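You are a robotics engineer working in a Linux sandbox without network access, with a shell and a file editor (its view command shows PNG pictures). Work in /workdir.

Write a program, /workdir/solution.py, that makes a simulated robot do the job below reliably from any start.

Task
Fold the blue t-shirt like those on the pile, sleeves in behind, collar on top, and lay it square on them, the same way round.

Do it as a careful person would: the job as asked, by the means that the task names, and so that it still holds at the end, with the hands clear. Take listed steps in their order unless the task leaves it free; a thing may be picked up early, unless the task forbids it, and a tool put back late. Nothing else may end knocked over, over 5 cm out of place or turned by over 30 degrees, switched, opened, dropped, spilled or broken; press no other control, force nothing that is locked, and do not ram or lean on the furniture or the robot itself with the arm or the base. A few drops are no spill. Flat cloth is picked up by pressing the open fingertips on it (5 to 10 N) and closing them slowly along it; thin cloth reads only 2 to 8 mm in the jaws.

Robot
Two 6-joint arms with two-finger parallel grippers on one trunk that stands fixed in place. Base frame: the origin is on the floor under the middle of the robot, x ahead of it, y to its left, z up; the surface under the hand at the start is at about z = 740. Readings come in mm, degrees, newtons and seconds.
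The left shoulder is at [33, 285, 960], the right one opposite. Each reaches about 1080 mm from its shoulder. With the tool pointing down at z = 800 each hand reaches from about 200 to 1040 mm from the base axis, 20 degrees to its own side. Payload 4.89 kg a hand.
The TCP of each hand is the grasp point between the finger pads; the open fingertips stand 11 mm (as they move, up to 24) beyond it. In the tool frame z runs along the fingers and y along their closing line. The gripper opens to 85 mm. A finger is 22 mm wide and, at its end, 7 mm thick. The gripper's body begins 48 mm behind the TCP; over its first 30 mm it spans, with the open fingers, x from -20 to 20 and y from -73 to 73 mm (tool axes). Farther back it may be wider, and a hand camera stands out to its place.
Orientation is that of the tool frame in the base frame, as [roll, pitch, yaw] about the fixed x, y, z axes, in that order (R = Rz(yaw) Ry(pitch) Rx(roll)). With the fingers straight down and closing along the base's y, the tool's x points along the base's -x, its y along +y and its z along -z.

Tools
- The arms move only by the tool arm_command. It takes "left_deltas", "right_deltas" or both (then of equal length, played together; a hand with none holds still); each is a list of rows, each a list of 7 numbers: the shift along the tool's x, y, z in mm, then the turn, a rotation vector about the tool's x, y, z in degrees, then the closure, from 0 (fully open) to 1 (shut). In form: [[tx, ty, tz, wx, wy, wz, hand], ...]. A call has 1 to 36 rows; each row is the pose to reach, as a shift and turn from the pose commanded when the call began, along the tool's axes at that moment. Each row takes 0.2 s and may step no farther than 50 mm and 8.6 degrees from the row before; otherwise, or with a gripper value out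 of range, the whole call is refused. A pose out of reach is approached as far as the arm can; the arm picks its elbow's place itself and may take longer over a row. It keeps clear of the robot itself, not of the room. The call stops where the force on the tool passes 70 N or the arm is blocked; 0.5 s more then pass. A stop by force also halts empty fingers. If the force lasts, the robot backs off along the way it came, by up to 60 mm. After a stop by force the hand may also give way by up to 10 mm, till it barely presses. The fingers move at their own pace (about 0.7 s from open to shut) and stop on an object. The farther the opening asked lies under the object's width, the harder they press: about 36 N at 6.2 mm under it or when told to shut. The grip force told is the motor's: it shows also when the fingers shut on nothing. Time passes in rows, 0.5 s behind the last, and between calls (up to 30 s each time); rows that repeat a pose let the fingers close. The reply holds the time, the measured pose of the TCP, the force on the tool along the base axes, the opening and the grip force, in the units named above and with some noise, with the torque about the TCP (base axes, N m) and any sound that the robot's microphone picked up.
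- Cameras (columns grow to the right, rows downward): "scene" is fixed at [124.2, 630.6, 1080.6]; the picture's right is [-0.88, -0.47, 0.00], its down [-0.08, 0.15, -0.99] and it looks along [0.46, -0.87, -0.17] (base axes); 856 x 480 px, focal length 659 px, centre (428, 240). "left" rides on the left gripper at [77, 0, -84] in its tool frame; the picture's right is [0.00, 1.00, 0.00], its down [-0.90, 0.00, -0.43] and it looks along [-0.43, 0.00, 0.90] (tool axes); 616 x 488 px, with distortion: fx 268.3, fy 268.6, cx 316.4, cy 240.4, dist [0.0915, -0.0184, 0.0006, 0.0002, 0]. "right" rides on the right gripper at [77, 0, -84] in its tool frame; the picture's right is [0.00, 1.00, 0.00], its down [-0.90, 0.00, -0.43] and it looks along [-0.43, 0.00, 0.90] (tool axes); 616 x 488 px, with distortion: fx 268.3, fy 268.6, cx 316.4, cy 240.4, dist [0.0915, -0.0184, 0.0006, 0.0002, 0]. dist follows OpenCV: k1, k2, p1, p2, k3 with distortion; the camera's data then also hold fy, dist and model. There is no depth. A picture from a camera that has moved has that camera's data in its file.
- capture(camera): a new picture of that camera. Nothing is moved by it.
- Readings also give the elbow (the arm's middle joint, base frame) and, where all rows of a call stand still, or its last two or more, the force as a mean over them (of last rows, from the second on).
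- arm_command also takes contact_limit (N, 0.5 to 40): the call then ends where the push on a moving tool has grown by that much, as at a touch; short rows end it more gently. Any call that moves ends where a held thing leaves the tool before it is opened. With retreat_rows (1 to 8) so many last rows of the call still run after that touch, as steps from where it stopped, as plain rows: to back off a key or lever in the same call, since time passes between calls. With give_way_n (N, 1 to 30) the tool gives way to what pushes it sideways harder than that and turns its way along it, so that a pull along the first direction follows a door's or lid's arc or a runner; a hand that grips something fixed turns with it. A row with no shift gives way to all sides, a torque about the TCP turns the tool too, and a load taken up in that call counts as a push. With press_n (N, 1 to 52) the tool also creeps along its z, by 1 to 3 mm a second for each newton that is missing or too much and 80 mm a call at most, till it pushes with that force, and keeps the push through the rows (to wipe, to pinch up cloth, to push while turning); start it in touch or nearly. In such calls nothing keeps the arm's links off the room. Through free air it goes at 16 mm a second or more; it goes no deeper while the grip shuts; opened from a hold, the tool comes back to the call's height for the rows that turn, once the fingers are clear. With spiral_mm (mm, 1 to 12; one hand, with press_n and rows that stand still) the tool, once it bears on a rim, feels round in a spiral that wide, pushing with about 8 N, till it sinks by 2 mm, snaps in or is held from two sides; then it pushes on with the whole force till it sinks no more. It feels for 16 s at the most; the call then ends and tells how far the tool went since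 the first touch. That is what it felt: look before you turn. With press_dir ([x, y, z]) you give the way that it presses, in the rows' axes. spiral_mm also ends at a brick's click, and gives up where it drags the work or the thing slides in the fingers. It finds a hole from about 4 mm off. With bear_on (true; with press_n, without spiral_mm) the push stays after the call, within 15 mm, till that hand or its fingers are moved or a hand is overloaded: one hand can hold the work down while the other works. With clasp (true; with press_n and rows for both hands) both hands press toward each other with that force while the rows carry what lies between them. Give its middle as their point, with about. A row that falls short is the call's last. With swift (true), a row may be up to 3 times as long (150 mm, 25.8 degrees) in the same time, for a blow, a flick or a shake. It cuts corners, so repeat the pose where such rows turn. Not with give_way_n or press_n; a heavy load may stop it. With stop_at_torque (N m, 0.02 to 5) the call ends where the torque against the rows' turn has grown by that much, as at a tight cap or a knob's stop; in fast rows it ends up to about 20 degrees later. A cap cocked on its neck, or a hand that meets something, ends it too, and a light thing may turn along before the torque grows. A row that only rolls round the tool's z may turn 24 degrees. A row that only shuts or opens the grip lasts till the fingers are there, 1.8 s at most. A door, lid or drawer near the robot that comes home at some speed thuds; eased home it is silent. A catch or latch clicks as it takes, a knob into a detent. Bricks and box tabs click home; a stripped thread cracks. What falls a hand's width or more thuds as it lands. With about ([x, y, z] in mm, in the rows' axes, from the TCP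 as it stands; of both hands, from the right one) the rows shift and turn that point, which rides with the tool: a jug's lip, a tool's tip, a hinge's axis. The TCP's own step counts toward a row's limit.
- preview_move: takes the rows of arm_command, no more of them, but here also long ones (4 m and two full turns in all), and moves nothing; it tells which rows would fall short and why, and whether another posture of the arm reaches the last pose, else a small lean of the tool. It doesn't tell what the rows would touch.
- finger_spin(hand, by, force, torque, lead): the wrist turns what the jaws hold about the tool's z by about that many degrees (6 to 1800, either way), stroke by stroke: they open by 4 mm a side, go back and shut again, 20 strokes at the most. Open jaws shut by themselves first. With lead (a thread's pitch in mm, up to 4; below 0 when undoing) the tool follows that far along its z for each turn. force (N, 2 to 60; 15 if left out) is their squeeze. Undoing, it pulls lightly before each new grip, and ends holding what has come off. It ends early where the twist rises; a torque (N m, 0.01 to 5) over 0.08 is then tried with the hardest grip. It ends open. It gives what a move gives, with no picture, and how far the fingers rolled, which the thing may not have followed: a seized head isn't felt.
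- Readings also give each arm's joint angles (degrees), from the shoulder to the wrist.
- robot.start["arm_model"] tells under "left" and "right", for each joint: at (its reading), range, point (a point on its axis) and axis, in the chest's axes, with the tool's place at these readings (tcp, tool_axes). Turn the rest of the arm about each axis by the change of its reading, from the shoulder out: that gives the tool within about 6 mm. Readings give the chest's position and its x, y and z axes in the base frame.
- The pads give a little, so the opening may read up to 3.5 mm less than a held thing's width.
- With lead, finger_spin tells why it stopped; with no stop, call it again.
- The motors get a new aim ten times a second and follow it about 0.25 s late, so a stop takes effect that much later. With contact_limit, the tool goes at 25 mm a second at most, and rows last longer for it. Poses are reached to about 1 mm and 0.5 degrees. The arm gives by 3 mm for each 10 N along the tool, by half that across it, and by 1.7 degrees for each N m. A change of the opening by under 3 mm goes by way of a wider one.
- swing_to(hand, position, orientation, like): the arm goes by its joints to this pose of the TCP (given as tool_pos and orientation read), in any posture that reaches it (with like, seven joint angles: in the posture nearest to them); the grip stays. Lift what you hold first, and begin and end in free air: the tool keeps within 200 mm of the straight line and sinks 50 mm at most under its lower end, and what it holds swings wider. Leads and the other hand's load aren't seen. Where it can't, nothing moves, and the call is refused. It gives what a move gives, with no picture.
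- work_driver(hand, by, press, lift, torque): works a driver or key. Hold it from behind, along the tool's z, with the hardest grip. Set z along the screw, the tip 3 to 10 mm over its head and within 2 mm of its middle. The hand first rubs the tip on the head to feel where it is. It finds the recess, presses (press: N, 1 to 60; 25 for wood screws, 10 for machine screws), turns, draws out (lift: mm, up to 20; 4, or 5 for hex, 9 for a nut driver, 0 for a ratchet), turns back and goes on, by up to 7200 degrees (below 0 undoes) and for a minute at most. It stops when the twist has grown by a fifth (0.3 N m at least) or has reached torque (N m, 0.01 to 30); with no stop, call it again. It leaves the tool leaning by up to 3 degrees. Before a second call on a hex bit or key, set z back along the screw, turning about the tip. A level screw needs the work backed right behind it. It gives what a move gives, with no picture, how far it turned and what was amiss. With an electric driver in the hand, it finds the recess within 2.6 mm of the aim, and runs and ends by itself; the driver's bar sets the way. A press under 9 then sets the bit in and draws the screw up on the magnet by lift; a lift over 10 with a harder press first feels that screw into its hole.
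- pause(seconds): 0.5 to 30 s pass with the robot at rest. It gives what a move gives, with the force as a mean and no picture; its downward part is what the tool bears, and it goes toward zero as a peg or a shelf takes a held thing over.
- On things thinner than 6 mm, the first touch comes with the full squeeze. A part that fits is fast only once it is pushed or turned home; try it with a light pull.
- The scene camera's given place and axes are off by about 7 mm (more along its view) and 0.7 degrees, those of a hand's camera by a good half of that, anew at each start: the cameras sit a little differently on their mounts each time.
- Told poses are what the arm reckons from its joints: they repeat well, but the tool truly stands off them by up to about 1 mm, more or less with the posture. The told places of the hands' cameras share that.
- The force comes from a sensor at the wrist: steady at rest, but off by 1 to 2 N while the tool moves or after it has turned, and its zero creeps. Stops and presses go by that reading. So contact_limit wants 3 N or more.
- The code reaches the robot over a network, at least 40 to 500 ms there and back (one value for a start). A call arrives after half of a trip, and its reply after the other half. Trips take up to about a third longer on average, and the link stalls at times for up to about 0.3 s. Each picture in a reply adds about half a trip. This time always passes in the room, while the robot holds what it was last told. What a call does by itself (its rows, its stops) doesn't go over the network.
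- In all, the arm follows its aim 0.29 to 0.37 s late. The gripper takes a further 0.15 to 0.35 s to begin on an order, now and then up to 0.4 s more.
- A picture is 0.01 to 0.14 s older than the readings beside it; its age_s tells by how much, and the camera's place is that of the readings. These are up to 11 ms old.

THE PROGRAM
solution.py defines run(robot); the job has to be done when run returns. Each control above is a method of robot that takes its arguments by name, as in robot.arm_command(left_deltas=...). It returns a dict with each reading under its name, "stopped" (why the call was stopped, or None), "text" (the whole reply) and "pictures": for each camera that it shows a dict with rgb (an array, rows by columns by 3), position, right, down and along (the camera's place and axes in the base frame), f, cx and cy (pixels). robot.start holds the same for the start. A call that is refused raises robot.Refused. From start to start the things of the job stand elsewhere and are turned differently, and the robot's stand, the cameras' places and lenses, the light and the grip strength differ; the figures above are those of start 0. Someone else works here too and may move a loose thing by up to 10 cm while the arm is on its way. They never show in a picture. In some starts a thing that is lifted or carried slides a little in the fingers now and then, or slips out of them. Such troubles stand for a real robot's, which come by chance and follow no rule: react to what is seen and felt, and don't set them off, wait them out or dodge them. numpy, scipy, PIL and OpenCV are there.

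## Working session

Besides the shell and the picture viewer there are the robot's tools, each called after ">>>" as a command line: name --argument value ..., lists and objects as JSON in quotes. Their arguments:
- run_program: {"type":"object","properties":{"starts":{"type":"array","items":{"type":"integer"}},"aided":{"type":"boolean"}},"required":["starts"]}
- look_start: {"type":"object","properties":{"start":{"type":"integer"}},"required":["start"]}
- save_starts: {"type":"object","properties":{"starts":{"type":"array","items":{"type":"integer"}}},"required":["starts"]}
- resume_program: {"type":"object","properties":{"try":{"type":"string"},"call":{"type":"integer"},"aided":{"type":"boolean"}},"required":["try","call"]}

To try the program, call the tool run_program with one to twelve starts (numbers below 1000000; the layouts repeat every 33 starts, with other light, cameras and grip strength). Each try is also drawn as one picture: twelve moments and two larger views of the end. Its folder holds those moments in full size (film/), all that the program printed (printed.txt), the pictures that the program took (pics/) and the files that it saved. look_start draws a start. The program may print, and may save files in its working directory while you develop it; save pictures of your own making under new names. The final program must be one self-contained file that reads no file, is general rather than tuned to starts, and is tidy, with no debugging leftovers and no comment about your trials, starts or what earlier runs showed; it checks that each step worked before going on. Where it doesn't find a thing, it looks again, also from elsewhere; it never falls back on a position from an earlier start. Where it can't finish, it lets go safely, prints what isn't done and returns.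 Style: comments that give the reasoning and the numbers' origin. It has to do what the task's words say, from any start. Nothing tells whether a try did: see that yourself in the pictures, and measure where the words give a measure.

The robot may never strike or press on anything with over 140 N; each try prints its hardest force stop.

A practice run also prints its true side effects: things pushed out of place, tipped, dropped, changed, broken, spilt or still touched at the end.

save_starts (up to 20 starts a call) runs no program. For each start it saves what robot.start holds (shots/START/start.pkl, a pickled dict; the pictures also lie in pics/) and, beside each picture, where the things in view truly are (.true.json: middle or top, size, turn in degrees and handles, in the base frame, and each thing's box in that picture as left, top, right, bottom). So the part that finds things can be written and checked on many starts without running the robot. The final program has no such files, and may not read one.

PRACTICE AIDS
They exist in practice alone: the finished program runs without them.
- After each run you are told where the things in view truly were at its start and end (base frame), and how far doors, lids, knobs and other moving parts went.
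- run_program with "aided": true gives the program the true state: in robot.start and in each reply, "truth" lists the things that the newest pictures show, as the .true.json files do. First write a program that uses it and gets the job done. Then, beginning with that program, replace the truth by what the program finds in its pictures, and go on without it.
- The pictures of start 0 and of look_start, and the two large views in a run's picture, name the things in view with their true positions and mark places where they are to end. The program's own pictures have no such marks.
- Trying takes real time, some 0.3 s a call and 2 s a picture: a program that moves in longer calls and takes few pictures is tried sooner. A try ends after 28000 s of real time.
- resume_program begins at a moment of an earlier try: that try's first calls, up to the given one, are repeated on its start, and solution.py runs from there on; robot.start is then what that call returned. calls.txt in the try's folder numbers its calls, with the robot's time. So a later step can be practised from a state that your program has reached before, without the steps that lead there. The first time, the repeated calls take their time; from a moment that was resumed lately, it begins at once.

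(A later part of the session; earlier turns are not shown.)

```bash
cd /workdir/dev; cat e34.py; cat ecommon.py; cat mk.sh; cat ../tmp/t.py
```

```text
class Forced(Dev):
    once=True
    def faults(s):
        r=Dev.faults(s)
        if s.once: s.once=False; return ["forced"]
        return r
def run(robot):
    r=Spy(robot); n=layout(r)
    LOG("#V",n)
    (Forced if n in(0,5,9,13,16,21) else Dev)(r).work()
import inspect as _insp
R1=lambda v:np.round(np.asarray(v,float)).astype(int).tolist()
def dump(name,**k): _pickle.dump(k,open(name+".pk","wb"))
def why(b,route):
    for i,(st,p) in enumerate(route):
        B=[];out=[]
        for h in HANDS:
            a=b.arms[h]; sp,spin,bend,balls=a.posture(p[h][:3],leaned(p[h][3],p[h][None,4:])); B.append(balls)
            rough=a.side*(p[h][3]-bearing(p[h][:3]-a.base))-12; spin=rough+wrap(spin-rough); up=balls[:,2:-5]
            room=(up[...,2]-Arm.RADII[2:-5]-b.ground(up[...,:2]))[0]; post=(np.hypot(balls[...,0]-a.base[0],balls[...,1])-Arm.RADII-50).min()
            out+=[(h,k,round(float(v))) for k,v in dict(reach=6-sp[0],spin=abs(spin[0])-168,bend=100*(.3-bend[0]),post=-post,**{"room%d"%(room.argmin()+2):3-room.min()}).items() if v>0]
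        g=gaps_between(*B)[0,0]
        if out or g<8: LOG("#why",i,st.name,st.kind,out,"gap %.0f"%g,[R1(p[h]) for h in HANDS])
class Dev(Job):
    def survey(s):
        Job.survey(s); p=s.pile; LOG("#pile",R1(p.axes.origin),round(p.axes.collar,1),R1(p.size),p.height); dump("corr",**s.corrections)
    def choose_spot(s,*a):
        t=_time.process_time(); r=Job.choose_spot(s,*a); LOG("#spot",R1(s.spot.origin),s.spot.collar,"cpu %.1f"%(_time.process_time()-t)); return r
    def hold_for(s,*w):
        try: return Job.hold_for(s,*w)
        except Setback: why(s.body,Hold(s.body,*w[0]).route); raise
    def take(s,hold):
        LOG("#hold",{0:"spread",45:"lay_by_side"}.get(s.slack,"open_out") if _insp.stack()[1].function=="hang_and_lay" else _insp.stack()[2].function,round(hold.cost,1),"ways",",".join("%s%.0f"%(h[0],wrap(bearing(-x)-p.outward)) for h,x,p in hold.pinches),[(st.name,[R1(p[h]) for h in HANDS]) for st,p in hold.route if st.name in("down","laid")])
        if __import__("os").environ.get("ROUTE")==_insp.stack()[1].function: [print(st.name,st.kind,[R1(p[h]) for h in HANDS]) for st,p in hold.route]
        dump("h%03d"%s.robot.n,pts=[(st.name,[p[h].copy() for h in HANDS]) for st,p in hold.route if st.name in("down","laid")],shifts={h:x for h,x,_ in hold.pinches})
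        Job.take(s,hold); LOG("#width",[s.body.now[h+"_gripper_width"] for h in HANDS])
    def tauten(s,most):
        d=lambda:round(np.linalg.norm(s.body.tip("left")-s.body.tip("right"))); a=d(); w=Job.tauten(s,most); LOG("#taut",a,d(),bool(s.body.now["stopped"])); return w
    def carry(s,hold,until):
        names=[f.function for f in _insp.stack()]
        Job.carry(s,hold,until)
        if "stack" in names: LOG("#"+until,s.robot.n); until=="above" and s.robot.capture(camera="scene")
    def note(s,sh):
        dump("s%03d"%s.robot.n,outline=sh.outline,origin=sh.axes.origin,collar=sh.axes.collar)
        LOG("#shirt",s.robot.n,R1(sh.axes.origin),round(sh.axes.collar,1),"spread %.3f misfit %.1f flaw %.0f"%(sh.spread,getattr(sh,"misfit",0),sh.flaw()),sh.face_up,"L",R1([sh.edge(np.array([u,0]),(0,1))[1] for u in(-50,0,50)]),"W",R1([[sh.edge(np.array([0,v]),(k,0))[0] for k in(-1,1)] for v in(60,120,190,280,370) if v<sh.local()[:,1].max()]))
        return sh
    def look(s,near): sh=Job.look(s,near); LOG("#wr %.1f"%sh.wrinkles(s.views)); return s.note(sh)
    def whole_lay(s,sh,l,sl):
        r=Job.whole_lay(s,sh,l,sl); LOG("#lay","none" if not r[0] else "B" if r[1] else "A",r[2]); return r
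    def hang_and_lay(s,h,slack,e): s.slack=slack; return Job.hang_and_lay(s,h,slack,e)
    def pile_views(s): s.pv=Job.pile_views(s); return s.pv
    def let_go(s): LOG("#!",__import__("sys").exc_info()[1]); Job.let_go(s)
    def follow(s,*a): return s.note(Job.follow(s,*a))
    def faults(s):
        r=Job.faults(s); LOG("#! faults",r); p=s.pile; f=Folded(s.pv,p.axes.origin)
        LOG("#final",R1(p.axes.local(f.axes.origin)),"ang %.1f"%wrap(f.axes.collar-p.axes.collar),R1(f.size),"h",f.height,"full %.2f"%f.fullness,"print",len(f.print),R1(p.axes.local(f.print.mean(0))) if len(f.print) else None,{k:s.robot.truth["blue t-shirt"][k] for k in("top_z",)} if s.robot.truth else "")
        if s.robot.truth: LOG("#corners",R1(p.axes.local(np.array(s.robot.truth["blue t-shirt"]["own_corners"])[:,:2])),R1(p.axes.local(s.robot.truth["blue t-shirt"]["neck"][:2])))
        s.robot.capture(camera="scene"); return r
HEAPS=[[524,-29],[464,-84],[785,-289],[517,12],[478,-126],[486,-219],[558,-231],[666,-31],[501,-63],[660,-90],[780,-110],[367,-36],[484,-65],[385,-196],[394,-306],[742,133],[494,-42],[529,-119],[567,-41],[486,-29],[429,-45],[587,-160],[629,281],[602,-131],[473,-185],[437,-137],[488,-36],[407,-183],[522,-182],[849,283],[537,-164],[756,-18],[621,-78]]
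def layout(r): return int(np.linalg.norm(np.array(HEAPS)-r.truth["blue t-shirt"]["centre"][:2],axis=1).argmin()) if "blue t-shirt" in r.truth else -1
cd /workdir/dev; (cat p[0-9]_*.py; echo; echo) | cat - dbg.py ecommon.py $1 > ../solution.py
exec(open('jb.py').read().split("if __name__")[0])
for n in map(int,sys.argv[1:]):
    s=job(n); s.pictures=lambda:[0]; s.choose_spot(); s.pile_views(); p=Folded.__new__(Folded); vars(p).update(vars(s.pile))
    p.outline=p.axes.world(resample(np.clip(resample(PATTERN,4),(-92,-9),(92,222)),4)-(0,111)); p.outline=resample(p.outline,4); s.see_pile=lambda:p
    T=s.take
    def tk(h): print(n,round(h.cost),h.turns,[(st.name,[np.round(q[k]).astype(int).tolist() for k in HANDS]) for st,q in h.route if st.name in('down','hung','laid')]); T(h)
    s.take=tk
    try: s.take_back()
    except Setback as e: print(n,e)
```

```bash
cd /workdir/dev; sed -n 268,298p p7_job.py; cat p0_head.py p6_hold.py
```

```text
        self.check_held()

    def tauten(self, most):
        """Move the hands apart until the cloth pulls, and give the width at which it is just taut."""
        body = self.body
        line = body.tip("left") - body.tip("right")
        step = np.r_[unit(line), 0, 0, 0] * (most - np.linalg.norm(line)) / 2
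        body.play([(Stop(None, speed=25.0), {h: body.pose(h) + s * step for h, s in zip(HANDS, (1, -1))})], contact_limit=3)
        return np.linalg.norm(body.tip("left") - body.tip("right"))

    def put_down(self, hold):
        """The hands move on while they open, so that the rear finger does not push the cloth back."""
        self.carry(hold, "laid")
        shifts = {h: 15 * np.r_[hold.forward, abs(self.body.frame(h)[2, 1])] for h in HANDS}
        self.body.grip({h: 30.0 for h in HANDS}, 3, shifts)
        self.taken_at = None
        self.go(hold.route)

    def let_go(self):
        """Bring whatever is held back to where it was taken up, and open the fingers low over the table."""
        body = self.body
        if self.taken_at:
            high = {h: np.r_[pose[:2], max(pose[2], body.tip(h)[2]), pose[3:]] for h, pose in self.taken_at.items()}
            low = {h: pose - np.r_[50 * UP, 0, 0, 0] for h, pose in self.taken_at.items()}
            cost, route = body.plan([Stop(high, speed=150.0), Stop(low, speed=120.0)], flips=(0,))
            if cost < body.IMPOSSIBLE:
                body.play(route)
        body.grip({h: OPENING for h in HANDS}, 2)
        self.taken_at = None

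    def withdraw(self):
"""Fold the loose t-shirt like those on the pile and lay it on them.

1. Survey the table with the hand cameras: the pile, the loose shirt and the free room.
2. Hang the shirt up and draw it out on the table, until it is seen to lie flat and face down.
3. Fold both sides in with their sleeves, to the pile's width, and the hem up, to its length.
4. Hang the packet up by its fold and lower it onto the pile, which turns it face up.

Each step is checked by the jaws' width or in pictures; after a setback the shirt is laid out anew.
Lengths are in mm, angles in degrees, forces in newtons.
"""
from collections import namedtuple
from itertools import combinations, permutations, product
from operator import itemgetter

import numpy as np
import cv2
from scipy import ndimage
from scipy.optimize import least_squares
from scipy.spatial import cKDTree
from scipy.spatial.transform import Rotation

HANDS = ("left", "right")
UP = np.array([0.0, 0.0, 1.0])
TABLE = 740.0       # height of the table, from the robot's description
TIP = 24.0          # shut fingertips stand this far beyond the TCP
FULL_OPEN = 85.0
CAMERA = np.array([77.0, 0.0, -84.0])       # a hand's camera, in tool axes from the TCP


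def unit(v):
    v = np.asarray(v, float)
    return v / np.maximum(np.linalg.norm(v, axis=-1, keepdims=True), 1e-9)


def heading(degrees):
    return np.stack([np.cos(np.radians(degrees)), np.sin(np.radians(degrees))], -1)


def bearing(v):
    return float(np.degrees(np.arctan2(v[1], v[0])))


def cross(a, b):
    return a[..., 0] * b[..., 1] - a[..., 1] * b[..., 0]


def wrap(degrees, period=360.0):
    return (degrees + period / 2) % period - period / 2


def at(xy, height):
    """The point so high over the table."""
    return np.array([xy[0], xy[1], TABLE + height])


def mirrored(u, v):
    return np.array([[u, v], [-u, v]], float)


class Axes:
    """A garment's own axes on the table: u across, v from the collar toward the hem."""

    def __init__(self, origin, collar):
        self.origin, self.collar = np.asarray(origin, float), collar
        self.u, self.v = heading(collar + 90), -heading(collar)

    def world(self, uv):
        uv = np.asarray(uv, float)
        return self.origin + uv[..., :1] * self.u + uv[..., 1:] * self.v

    def local(self, xy):
        return (np.asarray(xy, float) - self.origin) @ np.array([self.u, self.v]).T


def centred(shape, middle, collar):
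    """The axes that put the middle of a shape on this point."""
    return Axes(Axes(middle, collar).world(-shape.mean(0)), collar)


class Setback(Exception):
    """A step did not work; the hands let go and the job is taken up afresh."""


class Impasse(Setback):
    """A setback that another attempt would not get past."""


def tool_frames(yaw, pitch=0.0, roll=0.0):
    """Tool pointing down, its camera side facing away from `yaw`, closing across `yaw`.
    Pitch swings the fingers toward `yaw` and keeps both tips level; roll swings them sideways."""
    angles = np.stack(np.broadcast_arrays(yaw, -np.asarray(pitch), roll), -1).astype(float)
    return Rotation.from_euler("ZYX", angles, degrees=True).as_matrix() @ np.diag([-1.0, 1.0, -1.0])


def tip_shortfall(opening):
    """Open fingertips end short of shut ones, by 13 mm at full opening: they swing on links."""
    return 13.0 * (max(opening - 10.0, 0.0) / (FULL_OPEN - 10.0)) ** 2


# ------------------------ Ways to handle the cloth

OPENING = 44.0      # jaws before a pinch: the inner finger INSET inside the edge, the outer one clear of it
INSET = 28.0
LAYER = 0.8         # what one layer of this cloth adds to the jaws' reading
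DRAG = 50.0         # laid cloth is pulled this much farther, which smooths it
GRIP_U = 60.0       # two hands side by side, leaning apart, can pinch this far off the middle
PIN = 40.0          # a pinch this deep in the packet's fold holds its flaps too
LEVEL = 16.0        # the line from cuff to hem corner runs at this angle to the shirt's length
SCOOP = 10.0        # tilt of the jaws at an edge 8 mm thick
ON_FLAP = np.array([(60, 70), (45, 390)])       # where fingertips press to slide a shirt with one side folded in,
ON_STRIP = np.array([(0, 60), (0, 395)])        # and one with both
REACH = 1085.0      # from the shoulder, with the hand in line with the arm and 20 mm to spare

# The inner finger comes down on `point` and stays there, so that the garment is not dragged; the
# outer one slides in from the bearing `outward`, which may be varied within `turns` to gain reach.
# Tilting the jaws by `scoop` keeps the outer finger on the table beside a thick edge. A good
# pinch holds at least so many `layers`.
Pinch = namedtuple("Pinch", "point outward turns scoop layers opening", defaults=(0.0, 2, OPENING))
# Where both hands' fingertips go next, at one height or each at its own.
Leg = namedtuple("Leg", "points height kind speed name", defaults=("low", 150.0, None))


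def corner_drop(pose):
    """A leaning fingertip, 22 mm wide, comes down with its corner."""
    return 11 * np.sin(np.radians(np.linalg.norm(pose[4:])))


def askew(way, pinch):
    """The cost of a turned pinch: it gathers more cloth, which puts a fold 1 mm off for every 3 degrees."""
    return ((way - pinch.outward) / 14) ** 2


class Hold:
    """The planned route on which two hands pinch the cloth, carry it along legs and rise again."""

    def __init__(self, body, pinches, legs, level=0.0, stiff=False, from_here=True):
        self.opening = pinches[0].opening
        self.forward = unit(np.mean(legs[-1].points, 0) - np.mean(legs[-2].points, 0))
        legs = legs + [Leg(legs[-1].points + 25 * self.forward, legs[-1].height + 70)]
        held = np.array([pinch.point for pinch in pinches])
        rough = awkwardness(body, [(held, 0)] + [leg[:2] for leg in legs])

        def planned(k, ways):
            hands, ways = HANDS[::1 - 2 * k], np.array(ways)
            stops = self.stops(hands, held, ways, legs, level)
            for stop, (h, way, pinch) in product(stops[:2], zip(hands, ways, pinches)):
                stop.poses[h][4:] = -pinch.scoop * heading(way)
            shifts = [np.r_[-self.opening / 2 * heading(way), 0] for way in ways]
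            stops[1].slides = dict(zip(hands, shifts))
            cost, route = body.plan(stops, from_here)
            cost += 2 * rough[k] + sum(map(askew, ways, pinches))
            return cost, route, stops, list(zip(hands, shifts, pinches)), ways, k

        best = (np.inf,)
        for k in np.argsort(rough):
            if rough[k] < min(rough) + (3 if best[0] < body.IMPOSSIBLE else 8):
                ways = [self.easiest_way(body, h, pinch) for h, pinch in zip(HANDS[::1 - 2 * k], pinches)]
                best = min(best, planned(k, ways), key=itemgetter(0))
        if 1 <= best[0] / body.IMPOSSIBLE < 6:     # what suits each hand alone may not suit both
            fans = [pinch.outward + np.linspace(*pinch.turns, 3) for pinch in pinches]
            best = min(best, *(planned(best[-1], ways) for ways in product(*fans)), key=itemgetter(0))
        self.cost, self.route, stops, self.pinches, ways, _ = best
        self.turns = ways - [pinch.outward for pinch in pinches]
        if stiff and self.cost < body.IMPOSSIBLE:
            cost, route = body.plan(self.untwisted(stops, self.route), from_here)
            self.route = route if cost < body.IMPOSSIBLE else self.route
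        for stop, poses in self.route:
            for pose in poses.values():
                pose[2] += corner_drop(pose) * (stop.name in ("down", "laid"))

    @staticmethod
    def easiest_way(body, hand, pinch):
        """A pinching hand can lean only across its closing line, so far away that line must turn."""
        def cost(way):
            tip = at(pinch.point + pinch.opening / 2 * heading(way), 0)
            poses = [np.r_[tip, body.unwound(hand, tip, way + turn), 0, 0] for turn in (90, -90)]
            return askew(way, pinch) + 2 * min(body.choices(hand, Stop(None, "pinch"), pose)[0][0] for pose in poses)

        return min(pinch.outward + np.arange(min(pinch.turns), max(pinch.turns) + 1, 12), key=cost)

    def stops(self, hands, held, ways, legs, level):
        """Both hands turn with the line between them, and never the way round that crosses the arms."""
        sides = np.array([1, -1] if hands == HANDS else [-1, 1])

        def stop(points, height, turn, *rest):
            places = zip(hands, points, height + np.zeros(2), ways + 90 + turn)
            return Stop({h: np.r_[at(p, z), yaw, 0, 0] for h, p, z, yaw in places}, *rest)

        def state(points, height):
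            line = sides @ points
            return np.r_[np.mean(points, 0), 90 + wrap(bearing(line) - 90), np.linalg.norm(line), height + np.zeros(2)]

        jaws = held + self.opening / 2 * heading(ways)
        stops = [stop(jaws, level + 90, 0, "pinch", 230.0, "over"),
                 stop(jaws, level + 3 - tip_shortfall(self.opening), 0, "pinch", 120.0, "down")]
        first = before = state(held, level)
        for leg in legs:
            after = state(leg.points, leg.height)
            for step in np.linspace(before, after, int(abs(after[2] - before[2]) // 22) + 2)[1:]:
                points = step[:2] + np.outer(sides, heading(step[2])) * step[3] / 2
                stops.append(stop(points, step[4:], step[2] - first[2], leg.kind, leg.speed))
            stops[-1].name, before = leg.name, after
        return stops

    def width(self):
        left, right = (self.route[-1][1][h][:3] for h in HANDS)
        return np.linalg.norm(left - right)

    def narrow(self, body, width, until=None):
        """Bring the hands to no more than this far apart, up to the waypoint of that name; there
        they must have room to part again."""
        stops = [Stop(poses, stop.kind, stop.speed, stop.name) for stop, poses in self.route]
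        for stop in stops:
            line = stop.poses["left"][:3] - stop.poses["right"][:3]
            step = unit(line) * max(np.linalg.norm(line) - width, 0) / 2
            steps = dict(zip(HANDS, (-step, step)))
            for h, pose in stop.poses.items():
                out = pose[:3] + steps[h] - body.arms[h].base
                pose[:3] = body.arms[h].base + unit(out) * min(np.linalg.norm(out), REACH + 12)
            if until and stop.name == until:
                stop.slides = {h: -steps[h] for h in stop.poses}
                break
        cost, route = body.plan(stops, flips=(0,))
        self.route = route if cost < body.IMPOSSIBLE else self.route

    @staticmethod
    def untwisted(stops, route):
        """A thick packet would be wrung if the hands pitched while they hold it, so they wish for
        the pitch that the hardest waypoint needs from the pinch on."""
        for h in HANDS:
            pitch = max((poses[h][4:] @ heading(poses[h][3]) for stop, poses in route if stop.poses), key=abs)
            for stop, poses in route:
                if stop.poses:
                    stop.poses[h][4:] += pitch * heading(poses[h][3])
        return stops


def awkwardness(body, path):
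    """A quick guess at what a hold costs, for each way of sharing it between the hands. `path`
    lists (pair of points, height); the pairs may be whole arrays of candidates."""
    bases = body.shoulders[:, :2]
    costs = [0.0, 0.0]
    for k, order in enumerate((1, -1)):
        for points, height in path:
            points = points[..., ::order, :]
            # Upright hands reach 920 mm and leaning ones 1060, less above the shoulders.
            far = np.linalg.norm(points - bases, axis=-1) + 0.15 * np.maximum(height - 220, 0)
            reach = np.maximum([(far - 860) / 100, (far - 1020) / 15, (380 - points[..., 0]) / 70], 0)
            uncrossed = cross(unit(points - bases), unit(points[..., :1, :] - points[..., 1:, :])).max(-1)
            costs[k] = costs[k] + ((reach ** 2).sum((0, -1)) + (np.maximum(0.8 - uncrossed, 0) / 0.3) ** 2) / len(path)
    return costs


def laying(body, pinches, ends, way, hang, peel=None):
    """Lift cloth until it hangs free, `hang` below each hand, and draw it down along `way`. The
    hands go DRAG farther than they sink, so that what already lies on the table is pulled smooth.
    A hand that cannot reach back so far begins later, but still behind its part of the cloth.
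    Spread cloth is lifted by way of `peel`, over itself: dragged along, it would fold together."""
    held, hang = np.array([pinch.point for pinch in pinches]), hang + np.zeros(2)
    start = ends - (hang[:, None] + DRAG) * way
    bases = body.shoulders - TABLE * UP
    bases = min((bases, bases[::-1]), key=lambda pair: np.linalg.norm(start - pair[:, :2], axis=1).max())
    latest = DRAG - 15 + hang.max() - hang

    def beyond(points, height):
        return np.hypot(np.linalg.norm(points - bases[:, :2], axis=-1), height - bases[:, 2]) > REACH

    def aloft(gone, height, name=None):
        points = start + np.linspace(gone, np.maximum(gone, latest), 20)[..., None] * way
        return Leg(points[np.minimum(beyond(points, height).sum(0), 19), [0, 1]], height, "free", 230.0, name)

    lift = [Leg(held, 100, speed=200.0)]
    if peel is not None:
        part = next((k for k in (1.0, 0.8, 0.6) if not beyond(held + k * peel, 0.7 * hang).any()), 0.4)
        lift = [Leg(held + 50 * unit(peel), 75, speed=200.0), Leg(held + part * peel, 0.7 * hang, "free", 230.0)]
    return pinches, lift + [aloft(0 * hang, hang + 20, "hung"), aloft(25 + 0 * hang, hang - 15),
                            aloft(25 + (hang - 80) / 4, hang - 15 - (hang - 70) / 4),
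                            Leg(ends - (70 + 0.7 * DRAG) * way, 55, speed=230.0), Leg(ends, 8, speed=120.0, name="laid")]


def cuff_pinch(axes, corner, turns):
    side = np.sign(corner[0])
    return Pinch(axes.world(corner + [-side * INSET, 4]), bearing(side * axes.u), side * np.array(turns))


def side_points(side):
    """Where a hold by cuff and hem corner sits, in the flat shirt's axes."""
    return np.array([CUFF - [12, 3], HEM - 10]) * [side, 1]


def side_lay(body, axes, corners, place, side, slant, peel, lift=np.inf):
    """Take the shirt by the two corners of a side, lift it whole or by `lift`, and lay these corners at the
    given side of `place`, coming `slant` degrees from the collar's end. What the pinches gather up brings
    the shirt 15 mm after the hands."""
    cuff, out = cuff_pinch(axes, corners[0], (-72, 36)), np.sign(corners[0, 0]) * axes.u
    diagonal = unit(out + axes.v)
    hem = Pinch(axes.world(corners[1]) - INSET * diagonal, bearing(diagonal), (-48, 60))
    held, up = side_points(1), heading(slant)
    hang = np.minimum((held - CUFF * [-1, 1]) @ up - 10, lift)
    return laying(body, [cuff, hem], place.world((held - 15 * up) * [side, 1]), up @ [side * place.u, place.v],
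                  hang, -0.5 * hang.max() * up @ [out, axes.v] if peel else None)


def turning(starts, ends, drop):
    """Turn an edge over. The hands go straight up to above the fold and straight down again, so that
    the cloth always hangs slack from them and what lies on the table is not pulled along."""
    way = np.linalg.norm(ends - starts, axis=1)
    return [Leg(starts + part * (ends - starts), part * drop + rise * way, name=name) for part, rise, name in
            ((0.15, 0.2, None), (0.42, 0.42, None), (0.58, 0.42, None), (0.85, 0.17, None), (1.0, 0.0, "laid"))]


def fold_line(v, width):
    """How far from the middle a side is folded. The fold runs narrower toward the hem, so that the
    lower half later hides behind the upper."""
    return width / 2 - np.interp(v, (CUFF[1], HEM[1]), (1, 13))


def side_fold(axes, corners, width, turns=np.zeros(2)):
    """Sleeve and hem corner go in together; the bend itself takes up about 12 mm, and pinches that are
    turned take up more. Neither outer finger may come from the other hand's side: it would gather up
    the cloth between the hands. At the hem the opened fingers leave low, which tips the flap's curled
    end over; at the cuff they would catch in the sleeve, so there they rise at once."""
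    side = np.sign(corners[0, 0])
    pinches = [cuff_pinch(axes, corners[0], (-36, 24)),
               Pinch(axes.world(corners[1] - [side * INSET, 18]), bearing(side * axes.u), (0, 36 * side))]
    # Ripples in the hem come out as it is lifted, so its way is that of a smooth shirt's corner.
    starts = np.array([abs(axes.local(pinches[0].point)), HEM - (INSET + 4, 22)])
    taken_up = 12 + np.maximum(side * turns * (-1.0, 0.5), 0)
    ends = np.column_stack([2 * fold_line(starts[:, 1], width) + taken_up - starts[:, 0], starts[:, 1] + [5, -5]])
    starts, ends, beyond = (axes.world(points * [side, 1]) for points in (starts, ends, ends - [(25, 0), (39, 0)]))
    return pinches, turning(starts, ends, 12) + [Leg(beyond, np.array([82, 17]))]


def near_side(axes):
    """The side of a flat shirt that lies toward the robot."""
    return 1 if axes.u @ axes.world((0, HEM[1] / 2)) < 0 else -1


def sliding(axes, place, points):
    """Shut fingertips, pressed on folded cloth at these points, draw the shirt to another place:
    it slips more easily on the table than under them."""
    presses = [Pinch(p, bearing(p) + 90, (-48, 48), layers=0, opening=0.0) for p in axes.world(points)]
    return presses, [Leg(axes.world(points), 4, "pinch"), Leg(place.world(points), 4, "pinch", 90.0, "laid")], 4.0, True


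def hem_fold(axes, hem_points, length):
    """The hem goes up behind the shoulders. The thick bend takes up about 20 mm."""
    starts = hem_points - [0, INSET]
    ends = np.column_stack([starts[:, 0], 2 * length - starts[:, 1] + 20])
    starts, ends = axes.world(starts), axes.world(ends)
    return [Pinch(p, bearing(axes.v), (-36, 36), SCOOP, 3) for p in starts], turning(starts, ends, 20), 2.0


def stacking(axes, length, pile, short=0.0):
    """Hang the packet up by its fold, which pins all flaps, set its collar on the pile's collar
    and lower it toward the pile's fold: that turns it face up. The first stretch is steep, so that
    the hem too, which hangs 40 mm higher, lands near the collar. The opened fingers leave low over
    the fold, which unrolls what they had gathered. `axes` start at the packet's collar."""
    held = axes.world(mirrored(GRIP_U, length - PIN))
    hang = length + 26 - PIN
    over_pile = lambda v: pile.axes.world(mirrored(-GRIP_U, v + short - length / 2))
    legs = [Leg(held - 0.3 * hang * axes.v, 0.68 * hang),
            Leg(held - 0.8 * hang * axes.v, hang + 20),
            Leg(held - 0.8 * hang * axes.v, hang + pile.height + 40, name="hung"),
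            Leg(over_pile(-4), hang + pile.height + 40, speed=180.0, name="above"),
            Leg(over_pile(-4), hang + pile.height, speed=100.0),
            Leg(over_pile(14), hang + pile.height - 36, speed=100.0),
            Leg(over_pile(0.53 * hang), 0.62 * hang + pile.height, speed=120.0),
            Leg(over_pile(hang - 19), pile.height + 19, speed=120.0, name="laid"),
            Leg(over_pile(hang + 14), pile.height + 36, speed=80.0)]
    return [Pinch(p, bearing(axes.v), (-24, 24), SCOOP, 6, PIN + 12) for p in held], legs, 5.0, True
```

```bash
cd /workdir/dev; cat p1_arm.py p2_move.py
```

```text
# ------------------------ The arms

class Arm:
    """Closed-form posture of one arm (elbow up, wrist ahead, as it starts) and balls that cover it."""

    # Balls on the hand, (x, y, z, radius) in tool axes from the TCP: fingers, their links, body,
    # wrist housing, camera, and a boss on the back that stands 52 mm off the axis.
    HAND = np.array([[0, 14, 2, 16], [0, -14, 2, 16], [0, 32, -42, 25], [0, -32, -42, 25],
                     [0, 0, -90, 42], [0, 0, -140, 42], [0, 0, -190, 42], [0, 0, -235, 45],
                     [0, 0, -270, 45], [80, 0, -92, 27], [-33, 14, -88, 24], [-33, -14, -88, 24]], float)
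    # Then wrist joints, forearm, elbow and upper arm, as large as the robot's own check takes them.
    RADII = np.r_[HAND[:, 3], 45, 45, 45, 45, 50, 50, 56, 72, 72, 65, 72, 74, 74, 76]

    def __init__(self, model):
        point = np.array(model["point"], float) + model["chest"]
        axis = np.array(model["axis"], float)
        self.base = point[0]
        self.side = -np.sign(axis[0][2])                       # +1 left, -1 right
        in_plane = lambda v: np.linalg.norm(v - (v @ axis[1]) * axis[1])
        self.upper = in_plane(point[3] - point[1])
        self.fore = in_plane(point[4] - point[3])
        self.offset = abs((point[5] - point[0]) @ axis[1])
        self.knuckle = abs((point[6] - point[5]) @ axis[5])
        self.hand = abs((np.array(model["tcp"]) + model["chest"] - point[5]) @ axis[6])

    def posture(self, tip, frames):
        """For fingertips at `tip` and each tool frame: reach to spare (mm), last joint (degrees),
        how squarely the wrist is bent (0 = singular) and the balls' centres."""
        x, z = frames[..., 0], frames[..., 2]
        tcp = tip - TIP * z
        wrist = tcp - self.hand * z
        d = wrist - self.base
        radius = np.maximum(np.hypot(d[:, 0], d[:, 1]), self.offset + 1)
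        swing = np.arctan2(d[:, 1], d[:, 0]) + self.side * np.arcsin(self.offset / radius)
        ahead = np.stack([np.cos(swing), np.sin(swing), 0 * swing], -1)
        across = np.cross(UP, ahead)
        out = self.side * across
        knuckle = np.cross(z, across)
        bend = np.linalg.norm(knuckle, axis=-1)
        knuckle = unit(knuckle)
        inner = wrist - self.knuckle * knuckle
        end = inner + self.offset * out
        span = np.linalg.norm(end - self.base, axis=-1)
        line = (end - self.base) / span[:, None]
        along = np.minimum((span ** 2 + self.upper ** 2 - self.fore ** 2) / (2 * span), self.upper)
        elbow = (self.base + along[:, None] * line
                 + np.sqrt(self.upper ** 2 - along ** 2)[:, None] * np.cross(line, across))
        spin = np.degrees(np.arctan2(np.sum(np.cross(knuckle, x) * z, -1), -np.sum(knuckle * x, -1)))
        links = [inner + 30 * knuckle, inner - 25 * knuckle, end - 70 * out, end - 20 * out, end + 34 * out]
        links += [end + k * (elbow - end) for k in (0.2, 0.4, 0.6, 0.8)]
        links += [elbow] + [elbow + k * (self.base - elbow) - self.offset * out for k in (0, 0.25, 0.5)]
        links += [elbow - 185 * out]
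        balls = np.concatenate([tcp[:, None] + self.HAND[:, :3] @ frames.transpose(0, 2, 1),
                                np.stack(links, 1)], 1)
        spare = np.minimum(self.upper + self.fore - span, np.minimum(span - 150, radius - self.offset - 60))
        return spare, self.side * spin, bend, balls


def gaps_between(balls_a, balls_b):
    """Least clearance between two arms for every pair of their postures."""
    a, b = balls_a.astype("f4"), balls_b.astype("f4")
    centre = a[:, 0].mean(0)
    a, b = (a - centre).reshape(-1, 3), (b - centre).reshape(-1, 3)
    d = np.sqrt(np.maximum((a * a).sum(1)[:, None] + (b * b).sum(1) - 2 * a @ b.T, 0))
    radii = Arm.RADII.astype("f4")
    d = (d.reshape(len(balls_a), len(radii), -1) - radii[:, None]).min(1)
    return (d.reshape(len(balls_a), len(balls_b), -1) - radii).min(2)


class Stop:
    """A waypoint: for each hand a pose [x, y, z, yaw, lean x, lean y] of its fingertips. The lean is
    a wish; `kind` says how far the planner may depart from it. `speed` (mm/s) is for the way there."""

    # (pitch, roll) choices, and the cost of being 30 degrees off the wish. A pinch needs both
    # fingertips on the table, so it allows no roll; hanging cloth hardly cares how the hand leans.
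    ANY = np.array([(p, r) for p in range(-84, 85, 12) for r in range(-84, 85, 12) if np.hypot(p, r) < 88], float)
    LEANS = {"pinch": (np.array([(p, 0) for p in range(-60, 61, 4)], float), 3.0),
             "low": (ANY, 1.0), "free": (ANY, 0.15)}

    def __init__(self, poses, kind="free", speed=230.0, name=None):
        self.poses, self.kind, self.speed, self.name = poses, kind, speed, name
        self.slides = {}        # how the hands shift here with their leans kept, one after the other

    def leans(self, pose):
        """The leans to choose from, and what each costs."""
        if self.kind not in self.LEANS:
            return pose[None, 4:], np.zeros(1)
        choices, weight = self.LEANS[self.kind]
        axes = heading(pose[3] + np.array([0, 90]))
        leans = (choices + [0, (self.kind == "pinch") * axes[1] @ pose[4:]]) @ axes
        return leans, weight * ((leans - pose[4:]) ** 2).sum(1) / 900


def leaned(yaw, lean):
    """Tool frame for a yaw and a lean: the horizontal vector (degrees) that the fingers swing along."""
    lean = np.asarray(lean, float)
    tilt = np.stack([lean[..., 1], -lean[..., 0], 0 * lean[..., 0]], -1)
    return Rotation.from_rotvec(tilt, degrees=True).as_matrix() @ tool_frames(yaw)


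def rows_for(steps, speed):
    """How many rows these changes of pose take. A row lasts 0.2 s and may turn by up to 8.6 degrees."""
    return np.maximum(np.linalg.norm(steps[..., :3], axis=-1) / (0.2 * speed),
                      (abs(steps[..., 3]) + np.linalg.norm(steps[..., 4:], axis=-1)) / 8.3)


class Body:
    """Plans and plays the moves of both arms."""

    IMPOSSIBLE = 1000.0

    def __init__(self, robot):
        self.robot = robot
        self.now = robot.start
        chest = np.array(robot.start["chest position"], float)
        self.arms = {h: Arm(dict(robot.start["arm_model"][h], chest=chest)) for h in HANDS}
        self.shoulders = np.array([self.arms[h].base for h in HANDS])
        self.opening = {h: FULL_OPEN for h in HANDS}
        self.ground = lambda xy, within=0: np.full(xy.shape[:-1], TABLE)

    def frame(self, hand):
        return Rotation.from_euler("xyz", self.now[hand + "_orientation"], degrees=True).as_matrix()

    def tip(self, hand):
        return np.array(self.now[hand + "_tool_pos"]) + TIP * self.frame(hand)[:, 2]

    def unwound(self, hand, tip, yaw):
        """The same yaw, counted so that going straight to it never passes the last joint's stop."""
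        arm = self.arms[hand]
        ahead = bearing(tip - arm.base) + 12 * arm.side
        return ahead + wrap(yaw - ahead)

    def pose(self, hand):
        frame, tip = self.frame(hand), self.tip(hand)
        lean = unit(frame[:2, 2]) * np.degrees(np.arccos(np.clip(-frame[2, 2], -1, 1)))
        upright = leaned(0, lean).T @ frame
        yaw = np.degrees(np.arctan2(upright[0, 1], upright[0, 0]))
        joints = self.now[hand + "_joint angles"]
        rough = self.arms[hand].side * (joints[-1] - joints[0])
        return np.r_[tip, rough + wrap(yaw - rough), lean]

    def choices(self, hand, stop, pose, caution=0.0):
        """Cost and covering balls for the best leans of one hand at one waypoint. Plans for cloth that
        is yet to be laid take `caution`: it may come to lie 25 mm off."""
        arm, (leans, cost) = self.arms[hand], stop.leans(pose)
        frames = leaned(pose[3], leans)
        spare, spin, bend, balls = arm.posture(pose[:3], frames)
        if hand in stop.slides:
            spare = np.minimum(spare, arm.posture(pose[:3] + stop.slides[hand], frames)[0])
        rough = arm.side * (pose[3] - bearing(pose[:3] - arm.base)) - 12
        spin = rough + wrap(spin - rough)
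        upper = balls[:, 2:-5]
        room = (upper[..., 2] - Arm.RADII[2:-5] - self.ground(upper[..., :2])).min(1)
        post = (np.hypot(balls[..., 0] - arm.base[0], balls[..., 1]) - Arm.RADII - 50).min(1)
        least = 6 if caution or stop.kind == "pinch" else 0
        lack = np.maximum.reduce([least - spare, abs(spin) - 172 + 10 * caution, 100 * (0.3 - bend), 3 - room, -post])
        lack = np.maximum(lack, self.ground(pose[:2], 4) - 5 - pose[2])     # the fingertips may come closer
        cost = (cost + (1 + 6 * caution) * (np.maximum(35 - spare, 0) / 20) ** 2 + (np.maximum(20 - room, 0) / 15) ** 2
                + np.where(lack > 0, self.IMPOSSIBLE + 20 * lack, 0))
        keep = np.argsort(cost)[:32]
        return cost[keep], leans[keep], balls[keep]

    def plan(self, stops, from_here=True, flips=(0, 180)):
        """Choose for each hand which way round its jaws stand, and its lean at every waypoint, so
        that all is in reach and clear (dynamic programming). Gives (cost, [(stop, poses)])."""
        hands, first = list(stops[0].poses), int(from_here)
        stops = [Stop({h: self.pose(h) for h in hands}, "start")] * first + list(stops)
        marks, steps = [0.0], [stops[0]]
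        for i, (before, stop) in enumerate(zip(stops, stops[1:])):
            way = max(np.linalg.norm(stop.poses[h][:3] - before.poses[h][:3]) for h in hands)
            # The first leg is cut finer: there the wrists turn far and the hands pass each other.
            parts = int(way // 70) + 4 if before.kind == "start" else int(way // 110) + 1
            marks += [i + k / parts for k in range(1, parts + 1)]
            steps += [Stop(None, "free", stop.speed)] * (parts - 1) + [stop]
        options = {h: [] for h in hands}
        for h in hands:
            for flip in flips:
                poses = np.array([stop.poses[h] for stop in stops])
                poses[first:, 3] += self.unwound(h, poses[first, :3], poses[first, 3] + flip) - poses[first, 3]
                track = np.column_stack([np.interp(marks, range(len(stops)), column) for column in poses.T])
                options[h].append((track, [self.choices(h, step, pose, 1 - first) for step, pose in zip(steps, track)]))
        best = (np.inf, None)
        bound = lambda pair: sum(c[0][0] for _, table in pair for c in table[first:])
        for pair in sorted(product(*options.values()), key=bound):
            if bound(pair) >= best[0]:
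                break
            cost, leans = self.cheapest_leans(steps, [table for _, table in pair], 1 - first)
            cost += sum(np.abs(np.diff(track[:, 3])).sum() for track, _ in pair) / 300
            tracks = {h: np.column_stack([pair[k][0][:, :4], np.array(leans)[:, k]]) for k, h in enumerate(hands)}
            cost += self.IMPOSSIBLE * self.brushing(tracks)
            if cost < best[0]:
                best = (cost, [(step, {h: tracks[h][i] for h in hands}) for i, step in enumerate(steps)][first:])
        return best

    def brushing(self, tracks):
        """Whether the arms would touch between waypoints that are clear themselves."""
        balls = []
        for hand, track in tracks.items():
            poses = np.concatenate([track[:-1] + part * np.diff(track, axis=0) for part in (0.33, 0.67)])
            balls.append(self.arms[hand].posture(poses[:, :3], leaned(poses[:, 3], poses[:, 4:]))[3])
        return gaps_between(*balls).diagonal().min() < 2

    def cheapest_leans(self, steps, tables, caution):
        total, back, previous = 0.0, [], None
        for i, step in enumerate(steps):
            first = tables[0][i]
            second = tables[1][i] if len(tables) == 2 else (np.zeros(1), np.zeros((1, 2)), None)
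            cost = first[0][:, None] + second[0]
            if second[2] is not None:
                slides = np.cumsum([np.zeros(3)] + [s * slide for s, slide in zip((1, -1), step.slides.values())], 0)
                gap = np.min([gaps_between(first[2] + slide, second[2]) for slide in slides], 0) - 6 * caution
                cost = (cost + (np.maximum(35 - gap, 0) / 20) ** 2 + (np.clip(16 - gap, 0, 20) / 3) ** 2
                        + self.IMPOSSIBLE * (gap < 8))
            if step.kind == "start":
                cost = 0 * cost
            if previous is not None:
                change = [((old[:, None] - new[1]) ** 2).sum(2) / 1200 for old, new in zip(previous, (first, second))]
                half = total[:, None, :] + change[0][:, :, None]
                whole = half.min(0)[:, :, None] + change[1]
                back.append((half.argmin(0), whole.argmin(1)))
                total = whole.min(1)
            total = total + cost
            previous = (first[1], second[1])
        picks = [np.unravel_index(total.argmin(), total.shape)]
        for from_first, from_second in back[::-1]:
            b = from_second[picks[0]]
            picks.insert(0, (from_first[picks[0][0], b], b))
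        return total.min(), [[table[i][1][pick[k]] for k, table in enumerate(tables)] for i, pick in enumerate(picks)]

    def command(self, tracks, **options):
        """One call: for each hand a list of poses, at the opening last set for it."""
        rows = {}
        for hand, poses in tracks.items():
            origin, axes = np.array(self.now[hand + "_tool_pos"]), self.frame(hand)
            rows[hand + "_deltas"], pose = [], self.pose(hand)
            for aim in poses:
                step = aim - pose
                step[3] = wrap(step[3])
                pose = pose + step / max(1.0, rows_for(step, 230.0))     # a hand that fell short catches up
                frame = leaned(pose[3], pose[4:])
                shift = axes.T @ (pose[:3] - TIP * frame[:, 2] - origin)
                turn = Rotation.from_matrix(axes.T @ frame).as_rotvec(degrees=True)
                rows[hand + "_deltas"].append([*map(float, shift), *map(float, turn), self.closure(hand)])
        self.now = self.robot.arm_command(**rows, **options)

    def closure(self, hand):
        return float(np.clip(1 - self.opening[hand] / FULL_OPEN, 0, 1))

    def play(self, route, until=None, **options):
        """Follow a planned route up to the waypoint of that name, and take that part off it."""
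        part = []
        while route and not (part and until and part[-1][0].name == until):
            part.append(route.pop(0))
        hands = list(part[0][1])
        knots = {h: np.array([self.pose(h)] + [poses[h] for _, poses in part]) for h in hands}
        speeds = np.array([stop.speed for stop, _ in part])
        spans = np.max([rows_for(np.diff(knots[h], axis=0), speeds) for h in hands], axis=0, initial=0.05)
        clock = np.r_[0, np.cumsum(spans)]
        # Shorter first and last rows keep hanging cloth from swinging.
        count = int(np.ceil(clock[-1] + 1.0))
        pace = np.ones(count)
        pace[[0, -1]] = 0.5
        times = np.cumsum(pace) * clock[-1] / pace.sum()
        tracks = {h: np.column_stack([np.interp(times, clock, column) for column in knots[h].T]) for h in hands}
        begin = 0
        while begin < count:
            end = min(begin + 36, count)
            for h in hands:       # a rotation vector cannot tell half a turn or more
                far = np.flatnonzero(np.abs(tracks[h][begin:end, 3:] - tracks[h][begin, 3:]).sum(1) > 165)
                end = begin + far[0] if len(far) else end
            self.command({h: tracks[h][begin:end] for h in hands}, **options)
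            # A row that is a little out of reach ends the call; the rest is still good.
            off = np.max([np.linalg.norm((tracks[h][begin:end] - self.pose(h)) * [1, 1, 1, 0, 1, 1], axis=1)
                          + abs(wrap(tracks[h][begin:end, 3] - self.pose(h)[3])) for h in hands], 0)
            if self.now["stopped"] or off.min() > 20:
                return False
            begin = end if off[-1] < 10 else begin + off.argmin() + 1
        return True

    def grip(self, openings, rows=1, shifts=None, **options):
        """Move the fingers in so many equal steps, while the hands make the given shifts (base axes)."""
        deltas = {}
        for hand, opening in openings.items():
            before = np.r_[np.zeros(6), self.closure(hand)]
            self.opening[hand] = opening
            shift = self.frame(hand).T @ shifts[hand] if shifts else np.zeros(3)
            deltas[hand + "_deltas"] = np.linspace(before, np.r_[shift, 0, 0, 0, self.closure(hand)], rows + 1)[1:].tolist()
        self.now = self.robot.arm_command(**deltas, **options)

    def viewpoint(self, hand, target, distance, yaw, aside):
        """Pose that has `target` in the middle of the finger-free part of the picture, from as
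        nearly above `target + aside` as the arm reaches."""
        arm = self.arms[hand]
        home = unit(arm.base[:2] - target[:2])
        best = (np.inf, None)
        for slant in range(-24, 60, 4):
            ray = unit(np.r_[-aside / distance - np.tan(np.radians(slant)) * home, -1])
            # That middle lies 10 degrees off the fingers' direction.
            lean = unit(ray[:2]) * np.degrees(np.arccos(-ray[2])) - 10 * heading(yaw)
            tip = target - distance * ray - leaned(yaw, lean) @ (CAMERA - [0, 0, TIP])
            pose = np.r_[tip, self.unwound(hand, tip, yaw), lean]
            cost = self.choices(hand, Stop(None, "fixed"), pose)[0][0] + abs(slant) / 8
            if cost < best[0]:
                best = (cost, pose)
        return best[1]
```

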